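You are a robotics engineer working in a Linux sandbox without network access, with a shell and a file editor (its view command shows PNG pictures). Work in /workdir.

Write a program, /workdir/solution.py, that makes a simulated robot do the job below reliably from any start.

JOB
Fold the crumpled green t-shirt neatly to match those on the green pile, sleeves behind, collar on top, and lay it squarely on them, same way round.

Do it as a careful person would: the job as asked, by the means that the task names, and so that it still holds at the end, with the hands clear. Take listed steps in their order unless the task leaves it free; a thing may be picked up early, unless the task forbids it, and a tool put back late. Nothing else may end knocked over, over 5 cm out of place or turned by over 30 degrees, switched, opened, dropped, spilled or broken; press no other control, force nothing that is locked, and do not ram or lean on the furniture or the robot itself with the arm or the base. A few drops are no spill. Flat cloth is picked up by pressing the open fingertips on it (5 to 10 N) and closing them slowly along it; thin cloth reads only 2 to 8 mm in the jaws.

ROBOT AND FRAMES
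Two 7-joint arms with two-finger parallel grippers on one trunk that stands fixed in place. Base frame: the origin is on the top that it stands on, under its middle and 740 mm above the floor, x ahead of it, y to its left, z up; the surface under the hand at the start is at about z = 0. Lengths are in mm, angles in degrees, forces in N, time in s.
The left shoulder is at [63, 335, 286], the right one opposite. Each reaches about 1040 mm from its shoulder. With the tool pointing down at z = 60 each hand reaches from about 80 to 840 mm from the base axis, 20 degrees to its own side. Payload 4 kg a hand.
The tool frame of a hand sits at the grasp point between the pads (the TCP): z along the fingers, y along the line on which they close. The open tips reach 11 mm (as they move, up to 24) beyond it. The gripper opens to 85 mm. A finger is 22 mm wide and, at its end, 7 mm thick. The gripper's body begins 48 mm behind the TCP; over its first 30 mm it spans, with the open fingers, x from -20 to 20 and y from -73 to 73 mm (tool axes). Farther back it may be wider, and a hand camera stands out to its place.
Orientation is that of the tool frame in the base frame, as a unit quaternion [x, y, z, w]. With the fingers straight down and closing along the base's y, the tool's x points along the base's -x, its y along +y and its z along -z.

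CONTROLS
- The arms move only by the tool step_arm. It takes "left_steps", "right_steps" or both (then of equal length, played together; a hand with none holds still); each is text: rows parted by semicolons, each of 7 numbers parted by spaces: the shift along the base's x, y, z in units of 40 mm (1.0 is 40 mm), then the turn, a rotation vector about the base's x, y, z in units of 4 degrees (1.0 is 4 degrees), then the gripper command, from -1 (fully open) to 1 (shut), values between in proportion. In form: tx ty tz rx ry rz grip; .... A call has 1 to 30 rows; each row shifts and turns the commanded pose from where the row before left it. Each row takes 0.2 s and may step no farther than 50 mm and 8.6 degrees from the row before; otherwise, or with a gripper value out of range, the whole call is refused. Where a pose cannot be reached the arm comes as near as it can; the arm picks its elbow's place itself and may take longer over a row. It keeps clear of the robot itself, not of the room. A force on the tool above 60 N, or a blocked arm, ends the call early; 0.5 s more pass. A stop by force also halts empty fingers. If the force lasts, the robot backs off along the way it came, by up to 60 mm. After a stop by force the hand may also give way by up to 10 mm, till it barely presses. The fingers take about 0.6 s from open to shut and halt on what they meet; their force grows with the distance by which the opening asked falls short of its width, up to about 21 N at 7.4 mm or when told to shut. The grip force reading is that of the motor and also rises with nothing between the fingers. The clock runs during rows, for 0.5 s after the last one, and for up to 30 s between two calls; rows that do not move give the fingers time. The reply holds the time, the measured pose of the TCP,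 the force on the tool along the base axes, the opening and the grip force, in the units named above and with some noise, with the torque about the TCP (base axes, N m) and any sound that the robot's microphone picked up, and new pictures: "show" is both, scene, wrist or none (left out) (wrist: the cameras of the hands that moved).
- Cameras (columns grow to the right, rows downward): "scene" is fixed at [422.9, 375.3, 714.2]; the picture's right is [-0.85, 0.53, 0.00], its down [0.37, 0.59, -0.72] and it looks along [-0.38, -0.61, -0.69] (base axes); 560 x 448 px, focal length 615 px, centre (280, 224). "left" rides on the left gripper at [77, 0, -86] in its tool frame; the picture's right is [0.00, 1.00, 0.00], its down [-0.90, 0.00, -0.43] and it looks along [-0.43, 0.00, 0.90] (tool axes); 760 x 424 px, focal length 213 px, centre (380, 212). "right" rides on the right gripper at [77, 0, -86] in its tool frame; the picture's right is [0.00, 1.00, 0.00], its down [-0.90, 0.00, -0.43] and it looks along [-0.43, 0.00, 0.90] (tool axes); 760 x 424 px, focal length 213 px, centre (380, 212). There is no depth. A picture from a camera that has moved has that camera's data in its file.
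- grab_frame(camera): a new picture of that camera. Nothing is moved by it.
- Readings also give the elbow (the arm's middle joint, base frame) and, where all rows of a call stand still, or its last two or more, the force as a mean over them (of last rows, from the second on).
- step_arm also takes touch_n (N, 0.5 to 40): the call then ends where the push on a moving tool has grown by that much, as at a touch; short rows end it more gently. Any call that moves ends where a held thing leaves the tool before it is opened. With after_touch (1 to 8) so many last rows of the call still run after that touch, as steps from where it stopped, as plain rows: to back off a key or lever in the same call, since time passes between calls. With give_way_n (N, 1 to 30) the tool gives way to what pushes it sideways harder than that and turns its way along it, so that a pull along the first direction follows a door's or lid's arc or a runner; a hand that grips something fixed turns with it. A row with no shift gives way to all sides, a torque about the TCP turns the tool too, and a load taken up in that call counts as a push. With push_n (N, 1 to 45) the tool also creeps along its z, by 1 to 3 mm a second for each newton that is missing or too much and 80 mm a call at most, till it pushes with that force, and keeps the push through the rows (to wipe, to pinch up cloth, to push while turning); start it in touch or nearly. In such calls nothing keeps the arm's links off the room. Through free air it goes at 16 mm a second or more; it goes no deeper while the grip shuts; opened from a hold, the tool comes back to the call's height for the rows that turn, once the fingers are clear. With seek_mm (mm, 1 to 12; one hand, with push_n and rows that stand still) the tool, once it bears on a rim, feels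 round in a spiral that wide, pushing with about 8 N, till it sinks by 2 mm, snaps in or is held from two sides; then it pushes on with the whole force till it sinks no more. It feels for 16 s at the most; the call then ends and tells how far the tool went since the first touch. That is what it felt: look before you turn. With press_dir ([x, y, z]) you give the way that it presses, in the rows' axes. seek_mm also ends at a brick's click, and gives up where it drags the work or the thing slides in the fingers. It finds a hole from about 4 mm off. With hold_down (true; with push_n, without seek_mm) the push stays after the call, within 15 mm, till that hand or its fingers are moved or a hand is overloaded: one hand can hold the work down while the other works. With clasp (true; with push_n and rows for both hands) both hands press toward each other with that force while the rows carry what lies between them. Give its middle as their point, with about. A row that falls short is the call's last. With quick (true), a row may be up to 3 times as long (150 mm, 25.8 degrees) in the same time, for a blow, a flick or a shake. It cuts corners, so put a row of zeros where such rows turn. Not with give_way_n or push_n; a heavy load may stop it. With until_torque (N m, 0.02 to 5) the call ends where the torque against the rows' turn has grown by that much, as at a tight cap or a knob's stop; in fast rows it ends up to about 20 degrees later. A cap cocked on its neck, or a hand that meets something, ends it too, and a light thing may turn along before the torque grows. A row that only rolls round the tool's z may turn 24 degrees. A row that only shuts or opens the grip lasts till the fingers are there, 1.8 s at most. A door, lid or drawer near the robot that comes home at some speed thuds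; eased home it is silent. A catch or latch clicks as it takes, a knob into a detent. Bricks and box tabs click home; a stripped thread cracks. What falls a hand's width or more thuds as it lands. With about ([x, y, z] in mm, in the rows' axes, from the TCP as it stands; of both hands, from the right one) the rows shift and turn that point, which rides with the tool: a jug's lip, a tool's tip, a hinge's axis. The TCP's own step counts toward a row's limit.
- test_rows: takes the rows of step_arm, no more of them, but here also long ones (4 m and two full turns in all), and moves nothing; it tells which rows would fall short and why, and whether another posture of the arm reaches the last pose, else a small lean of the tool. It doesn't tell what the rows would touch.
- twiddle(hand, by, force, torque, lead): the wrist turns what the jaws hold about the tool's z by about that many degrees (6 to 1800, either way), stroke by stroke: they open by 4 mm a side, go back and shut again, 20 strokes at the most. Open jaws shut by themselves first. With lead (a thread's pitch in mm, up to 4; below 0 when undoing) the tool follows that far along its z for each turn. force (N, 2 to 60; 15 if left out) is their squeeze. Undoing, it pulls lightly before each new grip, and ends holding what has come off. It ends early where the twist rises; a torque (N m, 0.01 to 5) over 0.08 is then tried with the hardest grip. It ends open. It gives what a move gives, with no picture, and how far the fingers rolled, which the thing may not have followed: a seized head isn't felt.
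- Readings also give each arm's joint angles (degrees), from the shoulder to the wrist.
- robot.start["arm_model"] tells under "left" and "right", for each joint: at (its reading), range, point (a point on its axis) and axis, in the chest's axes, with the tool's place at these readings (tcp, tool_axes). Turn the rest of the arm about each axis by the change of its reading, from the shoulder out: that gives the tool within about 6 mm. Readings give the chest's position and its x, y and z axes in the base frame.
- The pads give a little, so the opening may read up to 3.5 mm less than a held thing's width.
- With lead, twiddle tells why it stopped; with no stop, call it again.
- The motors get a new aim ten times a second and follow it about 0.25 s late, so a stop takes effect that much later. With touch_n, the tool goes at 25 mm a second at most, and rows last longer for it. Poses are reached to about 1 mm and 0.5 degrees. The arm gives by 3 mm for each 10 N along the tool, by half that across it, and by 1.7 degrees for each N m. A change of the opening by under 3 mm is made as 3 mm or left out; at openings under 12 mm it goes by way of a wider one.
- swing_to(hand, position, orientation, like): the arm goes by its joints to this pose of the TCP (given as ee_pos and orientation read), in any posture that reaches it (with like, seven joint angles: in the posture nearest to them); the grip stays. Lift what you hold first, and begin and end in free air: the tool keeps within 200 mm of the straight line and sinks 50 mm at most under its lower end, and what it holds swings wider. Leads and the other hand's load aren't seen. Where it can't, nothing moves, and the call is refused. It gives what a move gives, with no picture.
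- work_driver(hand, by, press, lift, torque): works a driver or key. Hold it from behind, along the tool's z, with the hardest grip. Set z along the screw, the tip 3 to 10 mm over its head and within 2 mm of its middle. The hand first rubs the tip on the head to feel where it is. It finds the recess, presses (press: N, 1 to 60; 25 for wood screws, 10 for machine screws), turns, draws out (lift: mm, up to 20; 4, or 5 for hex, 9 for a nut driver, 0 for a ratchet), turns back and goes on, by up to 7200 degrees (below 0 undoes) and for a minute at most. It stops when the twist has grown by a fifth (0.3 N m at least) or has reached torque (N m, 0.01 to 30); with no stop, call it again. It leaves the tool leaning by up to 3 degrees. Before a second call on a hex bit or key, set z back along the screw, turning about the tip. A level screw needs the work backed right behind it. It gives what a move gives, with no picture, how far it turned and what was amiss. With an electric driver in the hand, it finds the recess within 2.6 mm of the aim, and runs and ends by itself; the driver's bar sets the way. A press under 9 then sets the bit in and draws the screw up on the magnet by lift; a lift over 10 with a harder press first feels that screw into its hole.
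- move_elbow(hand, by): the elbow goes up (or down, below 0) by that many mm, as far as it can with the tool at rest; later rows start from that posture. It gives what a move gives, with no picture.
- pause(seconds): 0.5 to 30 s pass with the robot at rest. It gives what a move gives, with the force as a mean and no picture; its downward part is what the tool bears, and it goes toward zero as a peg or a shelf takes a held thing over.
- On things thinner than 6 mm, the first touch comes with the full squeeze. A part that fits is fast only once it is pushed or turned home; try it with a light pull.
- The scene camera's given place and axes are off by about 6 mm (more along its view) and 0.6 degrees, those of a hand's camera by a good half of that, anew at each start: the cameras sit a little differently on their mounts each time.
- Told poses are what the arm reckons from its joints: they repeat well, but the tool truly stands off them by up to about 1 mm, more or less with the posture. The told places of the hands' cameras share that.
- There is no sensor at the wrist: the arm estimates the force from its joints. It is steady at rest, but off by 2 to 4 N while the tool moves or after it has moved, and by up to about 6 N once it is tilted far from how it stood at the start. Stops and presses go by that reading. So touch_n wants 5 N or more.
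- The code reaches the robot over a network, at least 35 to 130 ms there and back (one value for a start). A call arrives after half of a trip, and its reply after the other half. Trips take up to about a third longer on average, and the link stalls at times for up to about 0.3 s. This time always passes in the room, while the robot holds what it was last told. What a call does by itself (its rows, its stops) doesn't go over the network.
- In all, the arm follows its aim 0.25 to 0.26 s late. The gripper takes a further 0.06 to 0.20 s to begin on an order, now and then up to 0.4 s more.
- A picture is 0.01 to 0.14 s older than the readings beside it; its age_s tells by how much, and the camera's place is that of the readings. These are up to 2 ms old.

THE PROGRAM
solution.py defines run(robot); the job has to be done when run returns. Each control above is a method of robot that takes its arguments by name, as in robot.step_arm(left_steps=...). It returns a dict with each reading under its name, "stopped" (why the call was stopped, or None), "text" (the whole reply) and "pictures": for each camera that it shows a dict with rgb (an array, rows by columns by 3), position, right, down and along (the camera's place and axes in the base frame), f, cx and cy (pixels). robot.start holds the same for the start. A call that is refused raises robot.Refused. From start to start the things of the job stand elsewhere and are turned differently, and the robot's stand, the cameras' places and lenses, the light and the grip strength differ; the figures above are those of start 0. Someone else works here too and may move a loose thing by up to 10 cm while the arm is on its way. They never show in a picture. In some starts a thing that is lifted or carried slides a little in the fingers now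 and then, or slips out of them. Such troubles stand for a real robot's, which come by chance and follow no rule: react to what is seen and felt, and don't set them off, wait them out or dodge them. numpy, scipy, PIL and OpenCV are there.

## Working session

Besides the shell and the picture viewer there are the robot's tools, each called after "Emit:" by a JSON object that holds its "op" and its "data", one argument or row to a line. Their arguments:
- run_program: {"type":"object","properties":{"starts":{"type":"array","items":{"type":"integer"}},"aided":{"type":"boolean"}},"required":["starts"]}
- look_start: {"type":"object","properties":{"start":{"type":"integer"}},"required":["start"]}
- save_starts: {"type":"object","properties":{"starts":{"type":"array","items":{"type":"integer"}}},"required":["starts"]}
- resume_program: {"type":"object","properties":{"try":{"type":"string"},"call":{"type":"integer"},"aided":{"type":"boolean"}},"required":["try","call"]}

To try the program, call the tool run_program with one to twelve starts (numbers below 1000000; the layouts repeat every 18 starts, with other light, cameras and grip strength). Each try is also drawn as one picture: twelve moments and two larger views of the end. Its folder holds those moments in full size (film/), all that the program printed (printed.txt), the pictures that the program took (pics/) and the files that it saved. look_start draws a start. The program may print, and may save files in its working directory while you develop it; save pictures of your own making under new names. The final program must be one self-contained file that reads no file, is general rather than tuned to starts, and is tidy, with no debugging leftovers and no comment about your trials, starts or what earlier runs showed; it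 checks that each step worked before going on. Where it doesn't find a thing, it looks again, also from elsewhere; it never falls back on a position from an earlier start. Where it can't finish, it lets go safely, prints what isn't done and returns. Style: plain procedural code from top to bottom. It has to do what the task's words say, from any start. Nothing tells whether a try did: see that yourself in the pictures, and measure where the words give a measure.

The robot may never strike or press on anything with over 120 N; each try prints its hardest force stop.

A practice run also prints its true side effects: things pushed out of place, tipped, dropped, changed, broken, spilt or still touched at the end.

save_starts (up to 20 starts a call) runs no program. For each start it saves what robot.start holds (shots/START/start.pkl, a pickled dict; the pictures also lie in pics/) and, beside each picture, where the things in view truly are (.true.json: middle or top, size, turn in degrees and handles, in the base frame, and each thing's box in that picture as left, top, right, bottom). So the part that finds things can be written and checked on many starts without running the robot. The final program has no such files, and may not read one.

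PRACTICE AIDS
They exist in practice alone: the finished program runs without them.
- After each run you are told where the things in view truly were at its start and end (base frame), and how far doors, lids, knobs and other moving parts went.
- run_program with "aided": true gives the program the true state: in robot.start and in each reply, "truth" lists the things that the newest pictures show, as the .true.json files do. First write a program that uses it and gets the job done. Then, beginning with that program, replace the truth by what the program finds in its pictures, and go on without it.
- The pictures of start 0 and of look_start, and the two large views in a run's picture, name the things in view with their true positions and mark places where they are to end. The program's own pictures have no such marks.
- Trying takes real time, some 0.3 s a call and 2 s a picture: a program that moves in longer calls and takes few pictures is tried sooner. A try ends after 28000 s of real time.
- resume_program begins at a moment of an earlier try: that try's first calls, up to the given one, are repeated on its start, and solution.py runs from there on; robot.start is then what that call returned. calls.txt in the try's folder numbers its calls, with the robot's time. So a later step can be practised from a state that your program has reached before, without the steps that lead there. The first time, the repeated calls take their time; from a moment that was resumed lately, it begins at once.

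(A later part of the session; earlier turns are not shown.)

```bash
cd /workdir; cat sol/c_task.py
```

```text
# ---------------------------------------------------------------- looking

def look_with(h, xy, z):
    """The view of one hand from above a place."""
    poses = aside({h: {"tip": np.array([*xy, z]), "yaw": 180.0, "lean": np.zeros(2), "gap": 85.0}})
    travel({k: to(p["tip"][:2], p["tip"][2], p["yaw"], p["lean"], p["gap"]) for k, p in poses.items()}, show="wrist")
    return pictures([h])


def measure_pile(centre):
    """Looks at a green patch from two sides; gives the pile's place, size and height, if that is what it is."""
    h = "right" if centre[1] < 0 else "left"
    views = look_with(h, centre + (10, 45), 290)
    move({h: [to(centre + (10, -45))]}, show="wrist")
    views += pictures([h])
    top = print_height(views, centre)
    pile = pile_in(views, top - 12)
    note("pile", top, pile and (pile["pose"], pile["size"]))
    snap("pile", views, top - 12, pile and pile["mask"])
    return pile and dict(pile, top=top)


def find_pile(views):
    """Tries the green patches of these views, the squarest first."""
    green = patches(green_map(views, 45)[0], 8000)
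    for patch in sorted(green, key=lambda patch: -patch.sum() / box_of(patch)[1].prod()):
        pile = measure_pile(GRID[patch].mean(axis=0))
        if pile:
            S["pile"] = pile
            return [other for other in green if other is not patch]
    raise Trouble("the green pile was not found")


def survey():
    """Maps the table, finds the pile and picks the place where the shirt is to be spread."""
    views = pictures()
    move({h: [to(z=LOOK_HEIGHT, yaw=180, gap=85)] for h in HANDS}, show="wrist")
    S["table hue"] = {h: table_hue(picture) for h, picture in pictures()}
    views += pictures()
    map_table(views)
    heaps = find_pile(views)
    map_room(heaps[0] if heaps else S["pile"]["mask"], [S["pile"]["mask"]])
    S["spot"] = work_spot()
    S["middle"] = S["spot"][1]


def work_spot():
    """The pose, collar toward the robot, in which the flat shirt has room and the hands reach what they fold."""
    needs = [(S["room"], beads(closed(OUTLINE), 30)[0], 60, 6), (GRID[..., 0], [(0, 0)], 240, 0.3)]
    for h in HANDS:
        needs.append((S["low"][h], np.array([(20, 62), (118, 217), (360, 147), (LENGTH, 62)]) * (1, SIDE[h]), 5, 2))
    return min((best_spot(angle, needs) for angle in (0, -4, 4, -8, 8)), key=lambda spot: spot[0] + abs(spot[1][2]))[1]


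def look():
    """Looks down on the work place with both hands; gives the views and the shirt's patch."""
    centre = placed(S["spot"], (195, 0))
    for shift in ((0, 0), (-90, 0), (90, 0), (0, -200), (0, 200)):
        travel({h: to(centre + shift + (0, 150 * SIDE[h]), LOOK_HEIGHT, 180, (0, 0), 85) for h in HANDS}, show="wrist")
        views = pictures()
        truth()
        for h in HANDS:
            untwist(h)
        green, seen = green_map(views, 4)
        S["things"] = np.where(seen, bare_and_taken(views)[1], S["things"])
        found = patches(green, 6000)
        apart = [patch for patch in found if (patch & S["pile"]["mask"]).sum() < 0.2 * S["pile"]["mask"].sum()]
        apart = apart or patches(green & (depth_in(S["pile"]["mask"]) < -30), 6000)
        if apart and seen[ndi.binary_dilation(apart[0], iterations=3)].mean() > 0.99:
            map_room(apart[0], [S["pile"]["mask"]] + [patch for patch in found if not (patch & apart[0]).any()])
            return views, apart[0]
    raise Trouble("the shirt was not found")


# ---------------------------------------------------------------- taking hold and letting go

def holds(h, tip, bite, lean=(0, 0), tilt=2.5, cost=0.0, beyond=9):
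    """The poses in which a hand can hold the cloth so far in from a tip, its outer finger the lower one."""
    edge, inward = tip[:2]
    xy = edge + (bite - 2) * heading(inward)
    poses = []
    for yaw in inward + 90 + 180 * np.arange(-3, 5):
        level = level_lean(h, xy, yaw, lean @ heading(yaw)) if abs(yaw - azimuth(h, xy) - 180) < 165 else None
        if level is not None and lookup(S["room"], xy - 13 * heading(inward)) > 22:
            poses.append({"tip": np.array([*xy, 0.0]), "yaw": yaw, "lean": level + tilt * heading(inward), "gap": 0.0,
                          "inward": inward, "width": bite + beyond, "wanted": np.asarray(lean, float), "cost": cost})
    return poses


def combined(options):
    """Every way to pick one of its holds for each hand."""
    return [dict(zip(options, chosen)) for chosen in itertools.product(*options.values())]


def choose(choices, route, variants=(None,)):
    """Of these holds and the variants of a route, the best that the arms can do: (poses, stations), or None."""
    plans = []
    for held in choices:
        if leeway(aside(held)) > 10:
            for rank, variant in enumerate(variants):
                stations = route(held, variant)
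                poses = aside(held, stations)
                room = leeway_along(poses, stations)
                awkward = np.mean([0.2 * np.linalg.norm(p["lean"]) + p["cost"] for p in held.values()])
                if room > 10:
                    plans.append((8 * rank + awkward - min(room, 45), poses, stations))
                if room > 45:
                    break
    for cost, poses, stations in sorted(plans, key=lambda plan: plan[0])[:20]:
        above = {h: arrived(p, to(z=max(110, p["tip"][2]))) for h, p in poses.items()}
        if passable(way_to(above) + [{h: to(z=p["tip"][2]) for h, p in poses.items()}] + stations):
            note("   chosen", len(plans), round(cost), round(leeway_along(poses, stations)), [(round(p["yaw"]), p["lean"]) for p in poses.values()])
            return poses, stations
    note("   no plan", len(plans), len(choices))
    return None


def touch_height(pose, width):
    """The height of a pose at which the lower of the open fingers meets the table."""
    x, y, z = attitude(pose["yaw"], pose["lean"]).as_matrix()[2]
    drawn_back = 57 * (0.9956 - math.sqrt(1 - (width / 114 - 0.094) ** 2))
    return z * drawn_back + 11 * abs(x) + (width / 2 + 5) * abs(y)


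def nip(poses):
    """Takes hold of the cloth's edge: the inner finger stays on the cloth while the outer one sweeps the table."""
    hands = [h for h in HANDS if "inward" in poses[h]]
    inward = {h: heading(poses[h]["inward"]) for h in hands}
    width = poses[hands[0]]["width"]
    points = {h: to(p["tip"][:2], p["tip"][2], p["yaw"], p["lean"], p["gap"]) for h, p in poses.items()}
    points.update({h: to(poses[h]["tip"][:2] - (width / 2 - 2) * inward[h], 110, poses[h]["yaw"], poses[h]["lean"], width) for h in hands})
    travel(points)
    for more in (0, 4, 8):
        ends = {h: poses[h]["tip"][:2] + more * inward[h] for h in hands}
        move({h: [to(ends[h] - (width / 2 - 2) * inward[h], 30, gap=width)] for h in hands})
        pressing = hands
        while pressing and not play({h: [to(z=touch_height(poses[h], width) - 1 - more / 4, speed=6)] for h in pressing}, touch_n=14):
            pressing = [h for h in pressing if f"({h} hand)" not in (S["reply"]["stopped"] or f"({h} hand)")]
        rise = {h: touch_height(poses[h], 4) - touch_height(poses[h], width) + 0.8 for h in hands}
        play({h: [to(ends[h], S["pose"][h]["tip"][2] + rise[h], poses[h]["yaw"] + 2, gap=0, rows=5), to(yaw=poses[h]["yaw"], rows=3),
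                  to(z=S["pose"][h]["tip"][2] + 16, rows=2)] for h in hands})
        hands = [h for h in hands if gap(h) < HOLDING or S["pose"][h]["gap"] > 0]
        if not hands:
            return
        note("MISSED NIP", hands)
    raise Trouble("the fingers did not catch the cloth")


def carry(stations):
    """Moves the hands that hold the cloth, and checks that they still do."""
    move(together(stations))
    if any(gap(h) < HOLDING for h in stations[0]):
        raise Trouble("the cloth slipped out of the fingers")


def with_release(stations, ways, brush=28, opening=14):
    """Adds four stations: the fingers open a little, stroke the held edge down these ways, and lift off."""
    steps = ((3, 0, 1, opening, 3), (brush, 2, 1, opening, 3), (brush, 40, 0.7, 30, 1), (brush, 85, 0.4, 30, 1))
    return stations + [{h: to(last["xy"] + along * ways[h], last["z"] + up, None, share * np.asarray(last["lean"]), width, rows=rows)
                        for h, last in stations[-1].items()} for along, up, share, width, rows in steps]


def carry_and_release(stations):
    carry(stations[:-4])
    S["let go"] = [(S["pose"][h]["tip"][:2], gap(h)) for h in stations[0]]
    if not play(together(stations[-4:])):
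        play({h: [to(gap=30, rows=3), to(z=point["z"])] for h, point in stations[-1].items()})


def perform(plan):
    """Carries out what was chosen; tells whether there was a plan at all."""
    if plan:
        nip(plan[0])
        carry_and_release(plan[1])
    return bool(plan)


# ---------------------------------------------------------------- spreading the shirt

def drag_route(h):
    """Stations that let the shirt hang from one hand and then draw it out along a free lane."""
    lane = [(u, v) for u in range(-250, 251, 50) for v in (-70, 70)]
    needs = [(S["room"], lane, 60, 1), (S["high"][h], [(-300 * SIDE[h], 0)], -30, 1), (GRID[..., 0], lane, 300, 0.02)]
    needs += [(S["low"][k], [(250 * SIDE[k], 0)], 40, 2) for k in HANDS]
    spot = min((best_spot(angle, needs) for angle in (90, 80, 100, 70, 110)), key=lambda spot: spot[0])[1]
    way = [(0, 540), (-300, 540), (-295, 465), (-170, 395), (30, 210), (235, 25), (260, 12)]
    points = [(placed(spot, (u * SIDE[h], 0)), z) for u, z in way]
    stations = [{h: to(z=220)}] + [{h: to(xy, z, azimuth(h, xy) + 180, (0, 0))} for xy, z in points]
    return with_release(stations, {h: heading(90 * SIDE[h])}, 15)


def drag_out(tips, origin):
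    """Hangs the shirt from a sharp tip far from a point, and draws it out on the table."""
    for tip in sorted(tips, key=lambda tip: 250 * tip[2] - np.linalg.norm(tip[0] - origin)):
        for h in sorted(HANDS, key=lambda h: np.linalg.norm(tip[0] - SHOULDER[h][:2] - (200, 0))):
            note("drag_out", h, tip)
            if perform(choose(combined({h: holds(h, tip, 22)}), lambda held, stations: stations, [drag_route(h)])):
                return
    raise Trouble("no tip of the shirt is within reach")


def lay_run(shape):
    """How far the hands go as they lay down cloth of this shape."""
    return min(shape[:, 0].max() + 25 + shape[:, 0].min() / 4, 400)


def lay_spots(first, span, shape, wanted):
    """Where the shirt could be laid from two hands, best first: (cost, pose, the hands' places in that frame).

    The shape is that of the cloth as it will lie, trailing along the pose's axis; the first hand is on its left.
    """
    ends = {first: np.array([0, span / 2]), OTHER[first]: np.array([0, -span / 2])}
    run = lay_run(shape)
    needs = [(S["room"], beads(closed(shape), 40)[0], 30, 1), (S["room"], [(0, span / 2 + 10), (0, -span / 2 - 10)], 50, 4)]
    needs += [(S["low"][h], [ends[h]], 20, 2) for h in HANDS] + [(S["high"][h], [ends[h] + (run, 0)], 15, 2) for h in HANDS]
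    spots = []
    for turn in range(-105, 106, 15):
        angle = S["spot"][2] + turn + (0 if first == "left" else 180)
        cost, spot = best_spot(angle, needs)
        if cost < 80:
            spots.append((cost + 0.3 * abs(wrap(angle - wanted)), spot, ends))
    return sorted(spots, key=lambda spot: spot[0])


def lay_route(poses, spot, ends, shape):
    """Stations that lift the shirt, carry it round and lay it out; what stands out ahead of the hands is set straight down."""
    hang, ahead, run = shape[:, 0].max(), -shape[:, 0].min(), lay_run(shape)
    pair = [poses["left"]["tip"][:2] - poses["right"]["tip"][:2], placed(spot, ends["left"]) - placed(spot, ends["right"])]
    turn = wrap(bearing(pair[1]) - 90) - wrap(bearing(pair[0]) - 90)
    lifted = {h: dict(p, tip=np.array([*p["tip"][:2], hang + 115]), lean=np.zeros(2)) for h, p in poses.items()}
    way = [(run, hang + 115), (run, hang + 35), (run / 2, (hang + ahead) / 2 + 12), (20, ahead + 22), (0, ahead / 2 + 14), (0, 10)]
    stations = []
    for u, z in way:
        stations.append({})
        for h, p in poses.items():
            xy = placed(spot, ends[h] + (u, 0))
            yaw = np.clip(p["yaw"] + turn, azimuth(h, xy) + 45, azimuth(h, xy) + 315)
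            stations[-1][h] = to(xy, z, yaw, (0, 0), speed=35, rows=2)
    start = {h: arrived(lifted[h], stations[0][h]) for h in HANDS}
    stations = [{h: to(z=hang + 115, lean=(0, 0)) for h in HANDS}] + swing(lifted, start) + stations
    return with_release(stations, {h: SIDE[h] * unit(pair[1]) for h in HANDS}, 18)


def draw_taut():
    """Lifts the shirt and moves the hands apart till it pulls; gives their distance with the cloth just taut."""
    carry([{h: to(z=330, lean=(0, 0)) for h in HANDS}])
    left, right = (S["pose"][h]["tip"][:2] for h in HANDS)
    span = np.linalg.norm(left - right)

    def apart(width, speed):
        return [{h: to((left + right) / 2 + SIDE[h] * width / 2 * unit(left - right), speed=speed) for h in HANDS}]

    widths = [w for w in range(500, int(span), -20) if leeway_along(S["pose"], apart(w, 5)) > 10]
    if widths:
        play(together(apart(widths[0], 5)), touch_n=5)
        span = max(span, 0.88 * np.linalg.norm(S["pose"]["left"]["tip"] - S["pose"]["right"]["tip"]))
        carry(apart(span, 30))
    return span


def hanging_shape(span):
    """Roughly how the shirt will lie when two unknown points that far apart are held."""
    hang, half = (290, 130) if span > 350 else (390, 190)
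    return np.array([(0, span / 2 + 20), (hang, half), (hang, -half), (0, -span / 2 - 20)])


def lay_out(tips, wanted, span=None, shape=None):
    """Lifts the shirt by two tips and lays it down, trailing at the wanted angle if it can; tells whether it did.

    The first tip ends on the left of the trailing cloth. Without a span, the hands feel for it.
    """
    guess = span or np.linalg.norm(tips[0][0] - tips[1][0]) - 35
    plans = []
    for first in HANDS:
        taken = {first: tips[0], OTHER[first]: tips[1]}
        options = combined({h: holds(h, taken[h], 22) for h in HANDS})
        if abs(wrap(bearing(taken["left"][0] - taken["right"][0]) - 90)) < 120 and choose(options, lambda held, _: []):
            form = hanging_shape(guess) if shape is None else shape
            for cost, spot, ends in lay_spots(first, guess, form, wanted):
                plan = choose(options, lambda held, _: lay_route(held, spot, ends, form))
                note("   lay_out", first, spot, round(cost), bool(plan))
                if plan:
                    plans.append((cost, first, plan[0]))
                    break
    if not plans:
        return False
    _, first, poses = min(plans, key=lambda plan: plan[0])
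    nip(poses)
    span = span or draw_taut()
    form = hanging_shape(span) if shape is None else shape
    for cost, spot, ends in lay_spots(first, span, form, wanted):
        stations = lay_route(S["pose"], spot, ends, form)
        if leeway_along(S["pose"], stations) > 5 and passable(stations):
            note("lay_out", first, spot, round(cost), "span", round(guess), round(span), [gap(h) for h in HANDS])
            carry_and_release(stations)
            return True
    raise Trouble("there is no way to lay the shirt down")


def open_up(tips):
    """Lays the shirt out by two sharp tips far apart, avoiding what was just held: a thick wad, or the same two."""
    def worth(pair):
        held = [[thick for at, thick in S["let go"] if np.linalg.norm(tip[0] - at) < 60] for tip in pair]
        again = len(S["let go"]) == 2 and all(held)
        wads = sum(thick > 3.05 for found in held for thick in found) * (len(S["let go"]) == 2)
        return np.linalg.norm(pair[0][0] - pair[1][0]) - 400 * (pair[0][2] + pair[1][2]) - 170 * wads - 250 * again

    pairs = [pair for pair in itertools.combinations(tips, 2) if np.linalg.norm(pair[0][0] - pair[1][0]) > 230]
    for pair in sorted(pairs, key=worth, reverse=True)[:3]:
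        pair = sorted(pair, key=lambda tip: tip[0][1])
        if any(lay_out(order, S["spot"][2] + 180) for order in (pair, pair[::-1])):
            return True
    return False


def sleeve_ends(shirt, pose):
    return [corner(shirt, pose, SLEEVE_END * (1, side), (-0.15, side)) for side in (1, -1)]


def lay_by_sleeves(shirt, pose, wanted):
    tips = sleeve_ends(shirt, pose)
    span = min(np.linalg.norm(tips[0][0] - tips[1][0]) - 10, 2 * SLEEVE_END[1] - 35)
    return lay_out(tips, wanted, span, OUTLINE - (SLEEVE_END[0], 0))


def turn_over(shirt, pose, tips):
    """Takes a sleeve and the far corner of the hem, and lays the shirt down on the side that was up."""
    options = []
    for side, sleeve in zip((1, -1), sleeve_ends(shirt, pose)):
        for tip in tips:
            if np.linalg.norm(local(pose, tip[0]) - (LENGTH, -side * HALF_WIDTH)) < 90:
                options.append((np.linalg.norm(tip[0] - sleeve[0]), [sleeve, tip][::side], side))
    return any(lay_out(pair, S["spot"][2] + 180 - 38 * side, min(length - 20, 435))
               for length, pair, side in sorted(options, key=lambda option: -option[0]))


def hem_corners(shirt, pose):
    """The corners of the hem, if they lie as they should; else None."""
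    points = GRID[shirt]
    flat = local(pose, points)
    body_only = flat[:, 0] > 230
    if body_only.sum() < 1000:
        return None
    corners = {h: tip_toward(points[body_only], flat[body_only] @ unit((1, SIDE[h])))[0] for h in HANDS}
    (u1, v1), (u2, v2) = local(pose, list(corners.values()))
    return corners if 250 < v1 - v2 < 320 and abs(v1 + v2) < 90 and abs(u1 - u2) < 70 and min(u1, u2) > 280 else None


def pull_hem(shirt, pose, corners):
    """Draws the shirt smooth and onto the work place by its hem."""
    across = unit(corners["left"] - corners["right"])
    outward = bearing(across) - 90
    edges = {h: edge_along(shirt, corners[h] - 24 * SIDE[h] * across - 40 * heading(outward), heading(outward)) for h in HANDS}
    turn = wrap(S["spot"][2] - outward)
    half = min(np.linalg.norm(edges["left"] - edges["right"]) / 2 + 4, HALF_WIDTH - 20)

    def route(poses, _):
        ends = {h: placed(S["spot"], (LENGTH - 14, half * SIDE[h])) for h in HANDS}
        stations = [{h: to(p["tip"][:2] + (ends[h] - p["tip"][:2]) * t, z, p["yaw"] + turn * t, p["lean"], speed=22) for h, p in poses.items()}
                    for t, z in ((0.15, 50), (0.75, 45), (1, 8))]
        return with_release(stations, dict.fromkeys(HANDS, heading(S["spot"][2])), 18)

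    note("pull_hem", edges)
    return perform(choose(combined({h: holds(h, (edges[h], outward + 180), 19) for h in HANDS}), route))


def lies_flat(shirt, pose):
    """Whether the whole outline of the shirt shows, its sleeves out."""
    cuffs = [local(pose, edge_along(shirt, placed(pose, (118, 0)), side * heading(pose[2] + 90)))[1] * side for side in (1, -1)]
    share = overlap(shirt, placed(pose, OUTLINE))
    note("flat?", np.round(cuffs), round(share, 3), pose, S["spot"])
    return share > 0.9 and min(cuffs) > 195


def spread():
    """Works on the shirt till it lies flat and face down on the work place; gives its pose."""
    done, S["let go"] = [], []
    while len(done) < 14:
        views, shirt = look()
        pose, tips = find_shirt(shirt), tips_of(shirt)
        face_up = len(print_on(views, shirt, 4)) > 25
        note("SPREAD", done[-1:], pose, "up", face_up, "area", shirt.sum() * 4, [g for _, g in S["let go"]])
        snap(f"{done[-1:]} up {face_up:d} A {shirt.sum() * .004:.0f}", views, 4, None, [] if pose is None else [placed(pose, closed(OUTLINE))], [e[0] for e in tips])
        if pose is not None and done[-4:].count("sleeves") < 3:
            whole = settle(shirt, closed(OUTLINE), pose)[0]
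            off = local(S["spot"], placed(whole, (LENGTH, 0))) - (LENGTH, 0)
            square = not face_up and abs(wrap(pose[2] - S["spot"][2])) < 20
            corners = hem_corners(shirt, pose)
            if square and np.linalg.norm(off) < 25 and lies_flat(shirt, whole):
                return whole
            if square and corners and done[-1:] == ["sleeves"] and pull_hem(shirt, pose, corners):
                done.append("hem")
                continue
            if face_up and turn_over(shirt, pose, tips):
                done.append("turn")
                continue
            if lay_by_sleeves(shirt, pose, S["spot"][2] + 180 * face_up):
                done.append("sleeves")
                continue
        wide = shirt.sum() * CELL ** 2 > 52000 and done[-3:] != ["open"] * 3 and done[-1:] != ["drag"]
        if (wide or done[-2:] == ["drag"] * 2) and open_up(tips):
            done.append("open")
            continue
        drag_out(tips, S["let go"][0][0] if done[-1:] == ["drag"] else GRID[shirt].mean(axis=0))
        done.append("drag")
    raise Trouble("the shirt could not be spread")
```

```bash
cd /workdir; cat sol/d_fold.py; cat sol/z_debug.py; cat dev/f6.py dev/f2.py dev/f1.py; cat dev/mk.sh
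```

```text
# ---------------------------------------------------------------- folding

def fold_route(poses, line, land, lean):
    """Stations that carry the held edge over a fold line, given as a pose whose axis points to that edge.

    The hands tip over with the cloth: early where that takes an arm toward its own side, else late.
    """
    out = heading(line[2])
    stations = []
    for t in np.arange(1, 7) / 6:
        stations.append({})
        for h, p in poses.items():
            radius = local(line, p["tip"][:2])[0]
            xy = p["tip"][:2] - out * radius * (1 - math.cos(math.pi * t))
            z = 6 + (land - 6) * t + (3 + 0.8 * radius) * math.sin(math.pi * t)
            share = t ** (2.5 ** (out[1] * SIDE[h]))
            yaw = p["yaw"] + 2 * t * wrap(line[2] + 180 - p["inward"])
            stations[-1][h] = to(xy, z, yaw, p["lean"] * (1 - share) + (p["wanted"] + out * lean) * share, speed=25)
    return with_release(stations, dict.fromkeys(HANDS, -out))


def fold_over(choices, line, land, leans):
    """Folds the cloth over a line with the best of these holds."""
    if not perform(choose(choices, lambda held, lean: fold_route(held, line, land, lean), leans)):
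        raise Trouble("the hands cannot reach the edge that is to be folded")


def outline_with(folded, half, length=LENGTH):
    """The shirt's outline with these sides folded in, and folded to this length."""
    return np.c_[OUTLINE[:, 0].clip(0, length), OUTLINE[:, 1].clip(-half if -1 in folded else -999, half if 1 in folded else 999)]


def check(pose, outline, what, least=0.88):
    """Looks whether the shirt has this outline; gives its patch and its pose."""
    views, shirt = look()
    pose, fit = settle(shirt, closed(outline), pose)
    share = overlap(shirt, placed(pose, outline))
    note("CHECK", what, pose, round(fit, 2), round(share, 3), widths(shirt, pose))
    snap(f"{what} {fit:.2f} {share:.3f}", views, 4, None, [placed(pose, closed(outline))])
    if share < least:
        raise Trouble(what + " did not come out right")
    return shirt, pose


def fold_side(shirt, pose, side, half):
    """Folds a side in, one hand at the cuff and one at the hem."""
    out = pose[2] + 90 * side
    cuff, hem = (edge_along(shirt, placed(pose, (u, 0)), heading(out)) for u in (118, LENGTH - 27))
    choices = []
    for h, k in OTHER.items():
        choices += combined({h: [hold for lean in (0, 15) for hold in holds(h, (cuff, out + 180), 19, lean * heading(pose[2]))],
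                             k: [hold for skew in (0, 15, 30) for hold in holds(k, (hem, out + 180 + side * skew), 19, cost=skew)]})
    fold_over(choices, np.array([*placed(pose, (100, side * (half + 2))), out - 2 * side]), 14, (32, 22, 12))


def fold_in_half(shirt, pose, length):
    """Lays the hem just behind the collar."""
    options = {}
    for h in HANDS:
        hem = edge_along(shirt, placed(pose, (300, 60 * SIDE[h])), heading(pose[2]))
        options[h] = [hold for lean in (10, 20) for hold in holds(h, (hem, pose[2] + 180), 22, lean * heading(pose[2] - 90 * SIDE[h]))]
    fold_over(combined(options), np.array([*placed(pose, (length + 11, 0)), pose[2]]), 22, (22, 12))


def fold(pose):
    """Folds the flat shirt to the size of the pile; gives its patch and its pose."""
    length, half = S["pile"]["size"] * (1, 0.5)
    shirt, pose = check(pose, OUTLINE, "spreading")
    folded = []
    for side in (1, -1):
        fold_side(shirt, pose, side, half)
        folded.append(side)
        shirt, pose = check(pose, outline_with(folded, half), "a side fold")
    fold_in_half(shirt, pose, length)
    return check(pose, outline_with(folded, half, length + 6), "the last fold")


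# ---------------------------------------------------------------- onto the pile

def stack_route(poses, package, hang, lean):
    """Stations that lift the folded shirt by its shoulders and lay it on the pile, turned over."""
    pile, top = S["pile"]["pose"], S["pile"]["top"]
    turn = wrap(pile[2] + 180 - package[2])
    held = {h: local(package, p["tip"][:2]) for h, p in poses.items()}
    stations = [{h: to(placed(package, (u + along * hang, v)), up * hang, speed=25) for h, (u, v) in held.items()}
                for along, up in ((0.1, 0.35), (0.4, 0.8), (0.8, 1.15))]
    stations.append({h: to(z=top + hang + 45, rows=3) for h in HANDS})
    way = [(hang / 2, hang + 45, 0.2), (hang + 8, hang + 45, 0.6), (hang + 8, hang, 0.6)]
    way += [(hang * (1 - math.sin(a)), 20 + (hang - 22) * math.cos(a), 0.6 + 0.8 * a / math.pi) for a in np.radians([20, 40, 55, 70, 82, 90])]
    for along, z, t in way:
        stations.append({h: to(placed(pile, held[h] * (1, -1) + (along, 0)), top + z, p["yaw"] + turn,
                               placed((0, 0, turn), p["wanted"]) + lean[h] * t * heading(pile[2]), speed=30 if z > hang else 20, rows=2)
                         for h, p in poses.items()})
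    return with_release(stations, dict.fromkeys(HANDS, -heading(pile[2])), 45, 18)


def stack(shirt, pose):
    """Takes the folded shirt by shoulders and hem together, and lays it on the pile."""
    flat = local(pose, GRID[shirt])
    low, high = flat.min(axis=0), flat.max(axis=0)
    package = np.array([*placed(pose, (low + high) / 2), pose[2]])
    options = {}
    for h in HANDS:
        edge = edge_along(shirt, placed(package, (0, 60 * SIDE[h])), heading(pose[2] + 180))
        options[h] = [hold for lean in (0, 12, 24, 36) for hold in holds(h, (edge, pose[2]), 42, lean * heading(pose[2] - 90 * SIDE[h]), 5, beyond=-6)]
    leans = [dict(zip(HANDS, pair)) for pair in ((28, 28), (14, 28), (28, 14), (0, 28), (28, 0))]
    if not perform(choose(combined(options), lambda held, lean: stack_route(held, package, high[0] - low[0] - 45, lean), leans)):
        raise Trouble("the hands cannot both reach the pile")


def begin(robot):
    S.update(robot=robot, reply=robot.start)
    S["pose"] = {h: dict(measured(h), gap=gap(h)) for h in HANDS}
    S["middle"] = np.mean([S["pose"][h]["tip"][1] for h in HANDS])


import time
T0 = time.time()
LOG = []
def note(*a):
    if not LOG: LOG.append(open("log.txt", "w"))
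    np.set_printoptions(precision=1, suppress=True, linewidth=200)
    print(*a, file=LOG[0], flush=True)
def extra():
    return [l for l in S["reply"]["text"].split("\n") if not l.startswith(("t:", "left_", "right_", "chest", "pictures", "left joints allow", "right joints allow", "truth"))]
def log(tag):
    r = S["reply"]
    S["calls"] = S.get("calls", 0) + 1
    note(f"   #{S['calls']} [{time.time()-T0:.0f}s t={r['t']:.1f}]", *[f"{h[0]} {np.round(measured(h)['tip'])} y{measured(h)['yaw']:.0f} l{np.round(measured(h)['lean'])} g{gap(h)} F{np.round(r[h+'_wrist_force'])} e {elbow_off(h):.0f} j {' '.join(str(round(a)) for a in r[h+'_joint angles'])} |" for h in HANDS])
def truth():
    for o in S["reply"].get("truth") or []:
        if o["name"] == "green t-shirt": note("   truth", np.array(o["own_corners"]).astype(int).tolist(), "neck", o["neck"], "open", o["lies_open"], "top", o["top_z"])
def snap(text, views, z, mask=None, lines=(), dots=()):
    tot = np.zeros(GRID.shape[:2] + (3,)); w = np.zeros(GRID.shape[:2])
    for h, p in views:
        c, ok = sample(p, GRID, z, .3)
        k = ok / np.linalg.norm(np.dstack([GRID, np.zeros(w.shape)]) - p["position"], axis=2) ** 12
        tot += (np.exp(c) - 4) * k[..., None]; w += k
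    im = (tot / np.maximum(w, 1e-60)[..., None]).clip(0, 255).astype(np.uint8)[:, :, ::-1].copy()
    px = lambda P: np.rint((np.asarray(P) - GRID[0, 0])[..., ::-1] / CELL).astype(np.int32)
    if mask is not None: im[mask & ~ndi.binary_erosion(mask)] = (0, 200, 0)
    for l in lines: cv2.polylines(im, [px(l)], False, (0, 0, 255))
    for d in dots: cv2.circle(im, tuple(int(v) for v in px(d)), 3, (0, 255, 255), -1)
    j = int((S["spot"][1] - YS[0]) / CELL) if "spot" in S else 0
    im = im[10:370, max(0, j - 290):j + 210][::-1, ::-1].copy() if "spot" in S else im[::-1, ::-1].copy()
    S["snaps"] = S.get("snaps", 0) + 1
    cv2.putText(im, f"{S['snaps']} #{S.get('calls', 0)} {text}", (4, 16), 0, .55, (255, 255, 0), 2)
    cv2.imwrite(f"snap{S['snaps']:02d}.png", im)
def widths(shirt, pose):
    f = local(pose, GRID[shirt])
    out = []
    for u in (50, 110, 180, 250, 310, 370):
        v = f[abs(f[:, 0] - u) < 4][:, 1]
        if len(v): out.append(f"{u}:{v.min():.0f}/{v.max():.0f}")
    return " ".join(out) + f" u {f[:,0].min():.0f}/{f[:,0].max():.0f}"
def resurvey(robot):
    """for resumed runs: rebuild the maps (cached per layout)"""
    import pickle, os
    begin(robot)
    key = "/workdir/cache/%s.pkl" % os.getcwd().split("start")[-1]
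    note("cwd", os.getcwd())
    yc = (S["pose"]["left"]["tip"][1] + S["pose"]["right"]["tip"][1]) / 2
    S["walls"] = np.minimum(730 - GRID[..., 0], GRID[..., 1] - (yc - 620))
    travel({"left": to((459, yc + 88), 340, 180, (0, 0), 85), "right": to((438, yc - 450), 280, 180, (0, 0), 85)}, show="wrist")
    survey()
def admire():
    c = S["pile"]["pose"]
    h = "right"
    views = look_with(h, c[:2] + (10, 0), 230); truth()
    S["spot"] = np.array([c[0], c[1] + 80, 0])
    box = placed(c, np.array([(1, 1), (1, -1), (-1, -1), (-1, 1), (1, 1)]) * S["pile"]["size"] / 2)
    snap("end", views, S["pile"]["top"] + 8, None, [box])
    move({h: [to(c[:2] + (160, 0), 150, 180, (-25, 0))]}, show="both")
def elbow_off(h):
    p = measured(h); wrist, elbow = wrist_and_elbow(h, p["tip"], p["lean"])
    return (np.array(S["reply"][h + "_elbow"]) - elbow)[:2] @ heading(azimuth(h, wrist) + 90 * SIDE[h])
def cached(robot, name):
    import pickle, os
    f = "/workdir/cache/%s.pkl" % name
    if os.path.exists(f):
        begin(robot); S.update(pickle.load(open(f, "rb")))
    else:
        resurvey(robot); save_maps(f)
def save_maps(f="maps.pkl"):
    import pickle
    pickle.dump({k: S[k] for k in ("walls", "things", "low", "high", "room", "pile", "spot", "middle", "table hue")}, open(f, "wb"))
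def start_no():
    import os
    return os.getcwd().split("start")[-1]
def run(robot):
    cached(robot, start_no())
    try:
        length, half = S["pile"]["size"] * (1, 0.5)
        shirt, pose = check(S["spot"], outline_with((1, -1), half), "strip")
        fold_in_half(shirt, pose, length)
        shirt, pose = check(pose, outline_with((1, -1), half, length + 6), "package")
        stack(shirt, pose)
        admire()
    except Trouble as e:
        note("TROUBLE", e)
def run(robot):
    begin(robot)
    survey()
    note("spot", S["spot"])
    try:
        pose = spread()
        note("FLAT", pose)
    except Trouble as e:
        note("TROUBLE", e)
def run(robot):
    resurvey(robot)
    note("spot", S["spot"])
    try:
        views, shirt = look()
        pose = find_shirt(shirt)
        shirt, pose = fold(settle(shirt, closed(OUTLINE), pose)[0])
        stack(shirt, pose)
        admire()
    except Trouble as e:
        note("TROUBLE", e)
BOTH = False
#!/bin/bash
# usage: mk.sh driver
cd /workdir; cat sol/a_motion.py sol/b_vision.py sol/c_task.py sol/d_fold.py sol/z_debug.py $1 > solution.py; python3 -c "import solution" && echo built
```

```bash
cd /workdir; cat dev/t5.py; cat dev/end.py dev/raw.py dev/f7.py; cat runs/040_start0/log.txt | cut -c1-260 | tail -40
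```

```text
import sys,time; sys.path.insert(0,'/workdir')
import solution as M
from solution import *
M.note=lambda *a: print(*a)
M.passable=lambda st: True
for nm in ("nip","carry_and_release"): setattr(M,nm,lambda *a,**k: None)
np.set_printoptions(precision=0,suppress=True)
for gy,gx in ((-632,284),(-582,334),(-482,284),(-482,334),(-382,334),(-282,284)):
    yc=gy+420
    S["walls"]=np.minimum(690+gx-284-GRID[...,0],GRID[...,1]-(gy-203)); S["room"]=S["walls"]; S["middle"]=yc
    S["pile"]={"pose":np.array([gx,gy,180.]),"size":np.array([197,177.]),"top":60}
    pose=np.array([225.+(gx-284)/4,yc,0])
    print("==",gy,gx)
    def rest():
        S["pose"]={h:{"tip":np.array([430,yc+150*SIDE[h],400.]),"yaw":180.,"lean":np.zeros(2),"tilt":np.zeros(2),"gap":85.} for h in HANDS}
    for name,f in [x for x in (("+",lambda:fold_side(drawn(placed(pose,OUTLINE)),pose,1,88)),("-",lambda:fold_side(drawn(placed(pose,OUTLINE)),pose,-1,88)),("B",lambda:fold_in_half(drawn(placed(pose,outline_with([1,-1],88))),pose,197)),("T",lambda:stack(drawn(placed(pose,outline_with([1,-1],88,197))),pose))) if x[0] in sys.argv[1]]:
        rest(); t=time.time(); print(name,end="")
        try: f()
        except Trouble as e: print(e)
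import sys; sys.path.insert(0,'/workdir/dev')
from viz import *
allr=sorted(glob.glob('runs/*')); last=allr[-1].split('_')[0]
runs=[r for x in sys.argv[1:] for r in glob.glob(f'runs/{x}*' if '_' not in x else f'runs/{x}')] or [r for r in allr if r.startswith(last)]
ims=[]
for r in runs:
    fs=sorted(glob.glob(r+'/pics/*_right.png'))
    p=load(fs[-2]); c=p['position'][:2]-(87,0)
    ims.append(ortho(p,70,c[0]-150,c[0]+150,c[1]-150,c[1]+150,res=0.75))
    ims.append(cv2.resize(cv2.imread(fs[-1])[40:240,230:530],None,fx=2,fy=2,interpolation=cv2.INTER_CUBIC))
    s=load(sorted(glob.glob(r+'/pics/*_scene.png'))[-1]); d=np.array([*c,50])-s['position']
    u,v=[int(s['c'+k]+s['f']*(d@s[a])/(d@s['along'])) for k,a in (('x','right'),('y','down'))]
    big=cv2.copyMakeBorder(s['rgb'][:,:,::-1],200,200,200,200,0)
    ims.append(cv2.resize(big[v+120:v+280,max(u+90,0):u+310],None,fx=2.5,fy=2.5,interpolation=cv2.INTER_CUBIC))
    cv2.putText(ims[-3],r[5:],(40,390),0,.6,(0,0,255),2)
cv2.imwrite('v/a.png',np.clip(np.vstack([np.hstack([cv2.copyMakeBorder(i,0,400-i.shape[0],0,0,0) for i in ims[k:k+3]])[:,:1550] for k in range(0,len(ims),3)])*1.35,0,255).astype(np.uint8))
import sys; sys.path.insert(0,'/workdir/dev')
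from viz import *
run=sorted(glob.glob('runs/*'))[-1]
if os.path.isdir(sys.argv[1]): run=sys.argv.pop(1)
fs=sorted(glob.glob(run+'/pics/*.png'))
print([os.path.basename(f)[:5] for f in fs])
ims=[]
for a in sys.argv[2:]:
    cam,i=a[0],int(a[1:])
    f=[f for f in fs if os.path.basename(f).split('_')[1][0]==cam][i]
    im=cv2.imread(f)
    im=im[:330,160:600] if cam!='s' else cv2.resize(im,(412,330))
    cv2.putText(im,os.path.basename(f),(10,20),0,.5,(0,0,255),1); ims.append(im)
sheet(ims,int(sys.argv[1]),'v/b.png',1760)
def nip2(poses, width, sink):
    hands = HANDS
    inward = {h: heading(poses[h]["inward"]) for h in hands}
    travel({h: to(poses[h]["tip"][:2] - (width[h] / 2 - 2) * inward[h], 110, poses[h]["yaw"], poses[h]["lean"], width[h]) for h in hands})
    move({h: [to(z=30)] for h in hands})
    move({h: [to(z=touch_height(poses[h], width[h]) - sink[h], speed=6)] for h in hands})
    note([touch_height(poses[h], width[h]) for h in hands], [measured(h)["tip"][2] for h in hands])
    rise = {h: touch_height(poses[h], 4) - touch_height(poses[h], width[h]) + 2 for h in hands}
    play({h: [to(poses[h]["tip"][:2], S["pose"][h]["tip"][2] + rise[h], poses[h]["yaw"] + 2, gap=0, rows=7), to(yaw=poses[h]["yaw"], rows=3),
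              to(z=S["pose"][h]["tip"][2] + 16, rows=2)] for h in hands})
    move({h: [to(S["pose"][h]["tip"][:2] + 40 * inward[h], 110, speed=25)] for h in hands}, show="both"); truth()
def run(robot):
    cached(robot, start_no())
    for h in HANDS: untwist(h)
    length, half = S["pile"]["size"] * (1, 0.5)
    shirt, pose = check(S["spot"], outline_with((1, -1), half), "strip")
    fold_in_half(shirt, pose, length + 8)
    shirt, pose = check(pose, outline_with((1, -1), half, length + 8), "package")
    poses = {}
    for h, (bite, tilt, lean) in zip(HANDS, VAR):
        edge = edge_along(shirt, placed(pose, (100, 58 * SIDE[h])), heading(pose[2] + 180))
        note(edge)
        poses[h] = [p for p in holds(h, (edge, pose[2]), bite, np.array([0, -SIDE[h] * lean]), tilt) if abs(p["yaw"] - 90) < 20][0]
    nip2(poses, dict(zip(HANDS, WIDTH)), dict(zip(HANDS, SINK)))
VAR = ((42, 5, 22), (44, 5, 0)); WIDTH = (36, 36); SINK = (0.5, 0.5)
   #1 [5s t=247.9] l [422.  90. 400.] y180 l[-0. -0.] g84.8 F[-2. -0. -1.] e -56 j 58 19 40 65 -12 100 -22 | r [ 422. -210.  400.] y180 l[-0.  0.] g85.2 F[1. 2. 2.] e -8 j 28 9 12 75 -2 96 -16 |
   truth [[602, -23, 15], [602, -91, 14], [316, -37, 22], [312, -97, 18]] neck [233.0, -48.0, 2.0] open 0.53 top 28.0
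   #2 [6s t=250.5] l [422.  90. 400.] y180 l[-0. -0.] g84.8 F[-1. -0. -0.] e 3 j 33 17 1 64 -1 99 -33 | r [ 422. -210.  400.] y180 l[-0.  0.] g85.2 F[0. 2. 2.] e -9 j 28 9 12 75 -2 96 -16 |
CHECK strip [227.2 -55.4   0.1] 0.96 0.934 50:-89/85 110:-89/85 180:-87/81 250:-87/81 310:-85/81 370:-85/77 u 5/387
   chosen 12 -12 15 [(270, array([ -2.5, -10. ])), (90, array([-2.5, 10. ]))]
   #3 [10s t=254.4] l [608.   6. 111.] y270 l[ -3. -10.] g30.8 F[-2.  0.  2.] e -34 j 32 52 16 60 -24 70 -104 | r [ 609. -114.  110.] y90 l[-2. 10.] g31.6 F[-0.  1.  2.] e -62 j 28 47 25 71 -30 68 -88 |
   #4 [11s t=255.5] l [606.   6.  30.] y270 l[ -3. -10.] g30.8 F[-1.  1. -1.] e -34 j 32 57 14 64 -25 60 -101 | r [ 609. -115.   30.] y90 l[-2. 10.] g31.6 F[-0.  1. -0.] e -62 j 27 53 22 76 -33 58 -84 |
   #5 [16s t=257.3] l [607.   5.   3.] y270 l[ -3. -10.] g31.2 F[-2. -1.  3.] e -35 j 32 59 14 65 -26 58 -100 | r [ 610. -114.    3.] y90 l[-2. 10.] g32.0 F[-1. -0.  7.] e -61 j 26 55 21 76 -34 56 -83 |
   #6 [28s t=260.4] l [594.   6.  17.] y270 l[ -3. -10.] g3.6 F[-2.  0. -0.] e -36 j 32 56 14 68 -26 57 -101 | r [ 595. -114.   17.] y90 l[-2. 10.] g2.8 F[ 1.  0. -1.] e -62 j 28 53 22 79 -34 55 -84 |
   #7 [47s t=265.3] l [276.   6.  22.] y270 l[ 22. -10.] g3.2 F[-2.  0.  1.] e -78 j 91 36 27 138 -16 -8 -145 | r [ 274. -114.   22.] y90 l[13.  1.] g2.8 F[0. 0. 2.] e -55 j 74 29 23 143 -24 2 -120 |
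   #8 [55s t=267.8] l [247.   6. 108.] y270 l[ 9. -4.] g30.0 F[-2. -1. -0.] e -63 j 92 21 34 124 -11 31 -142 | r [ 246. -114.  107.] y90 l[9. 4.] g30.0 F[-0.  2. -2.] e -57 j 100 11 52 140 -11 24 -129 |
   #9 [57s t=271.1] l [423.  92. 400.] y180 l[ 0. -0.] g84.8 F[-1.  0. -0.] e -34 j 51 17 27 66 -8 99 -26 | r [ 423. -208.  399.] y180 l[-0.  0.] g85.2 F[-0.  0.  1.] e -50 j 56 11 49 76 -9 97 -9 |
   truth [[256, -31, 4], [257, -90, 6], [318, -35, 18], [314, -98, 12]] neck [237.0, -49.0, 2.0] open 0.29 top 34.0
   #10 [59s t=273.3] l [422.  92. 400.] y180 l[0. 0.] g84.8 F[-1.  2. -1.] e 3 j 34 17 1 65 0 98 -33 | r [ 423. -208.  400.] y180 l[-0.  0.] g85.2 F[-1. -0.  1.] e -50 j 56 11 49 76 -9 97 -9 |
   #11 [60s t=276.4] l [422.  92. 400.] y180 l[0. 0.] g84.8 F[-1.  2. -1.] e 3 j 34 17 1 65 0 98 -33 | r [ 423. -209.  399.] y180 l[-0.  0.] g85.2 F[-1. -0. -0.] e 6 j 16 10 -3 74 0 96 -19 |
CHECK package [229.4 -55.8  -0.4] 0.96 0.942 50:-90/86 110:-87/87 180:-85/85 u 4/203
   chosen 23 -27 31 [(90, array([  4.8, -32. ])), (90, array([ 5., -0.]))]
   #12 [72s t=285.8] l [259.   3. 110.] y90 l[  4. -31.] g35.6 F[-1. -1.  1.] e 125 j 0 26 -53 141 -33 -5 79 | r [ 270. -118.  110.] y89 l[ 5. -0.] g36.8 F[-1.  1.  2.] e -8 j 57 13 9 131 4 33 -142 |
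   #13 [74s t=286.8] l [259.   3.  30.] y89 l[  1. -27.] g35.6 F[-3. -1.  1.] e 150 j 11 42 -43 140 -30 -16 80 | r [ 270. -117.   31.] y89 l[ 5. -0.] g36.4 F[-0.  3.  1.] e -15 j 56 26 8 137 2 14 -141 |
   #14 [85s t=289.3] l [259.   3.   9.] y89 l[  2. -27.] g36.4 F[-2.  0. 10.] e 161 j 12 47 -42 141 -27 -22 79 | r [ 271. -117.    4.] y89 l[6. 0.] g36.0 F[-1. -1. 11.] e -17 j 56 31 8 138 1 7 -140 |
   #15 [104s t=292.4] l [275.   3.  22.] y89 l[  3. -30.] g3.6 F[-1. -1.  0.] e 165 j 8 46 -44 141 -24 -22 79 | r [ 287. -117.   16.] y90 l[ 5. -0.] g5.2 F[-1.  1. -0.] e -14 j 52 30 7 135 1 12 -138 |
   #16 [136s t=299.1] l [ 235. -428.  252.] y92 l[ -8. -36.] g3.6 F[-1. -1.  2.] e 59 j 58 47 -24 57 -2 46 19 | r [ 226. -549.  253.] y92 l[-9. -0.] g4.8 F[-2.  1.  0.] e -9 j -2 2 44 112 6 73 -43 |
   #17 [162s t=303.7] l [ 340. -424.   74.] y92 l[-27. -37.] g3.6 F[-0. -3.  2.] e 68 j 44 77 -37 35 -10 58 43 | r [ 331. -544.   74.] y92 l[-27.  -1.] g4.8 F[-0.  1.  5.] e -111 j -3 44 37 101 -9 65 -47 |
   #18 [176s t=306.5] l [ 385. -423.  159.] y92 l[ -4. -30.] g30.4 F[-1. -1.  1.] e 43 j 53 63 -22 36 1 58 28 | r [ 376. -543.  159.] y92 l[-11.  -1.] g30.0 F[-2.  1. -1.] e -82 j -3 28 38 101 -10 65 -44 |
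   #19 [181s t=311.8] l [441. 332. 299.] y180 l[-0.  0.] g85.2 F[-1. -1. -0.] e -4 j 5 10 7 92 -1 78 2 | r [ 293. -486.  230.] y180 l[-0.  0.] g85.2 F[2. 0. 2.] e 4 j -11 0 23 117 0 63 34 |
   truth [[357, -442, 77], [377, -510, 76], [265, -472, 69], [270, -526, 81]] neck [261.0, -583.0, 88.0] open 0.32 top 105.0
   #20 [183s t=314.0] l [441. 332. 299.] y180 l[-0.  0.] g85.2 F[-0. -1. -0.] e -4 j 5 10 7 92 -1 78 2 | r [ 443. -487.  152.] y180 l[-25.   0.] g85.2 F[-0.  1.  0.] e -51 j -6 41 21 79 -4 85 25 |
```

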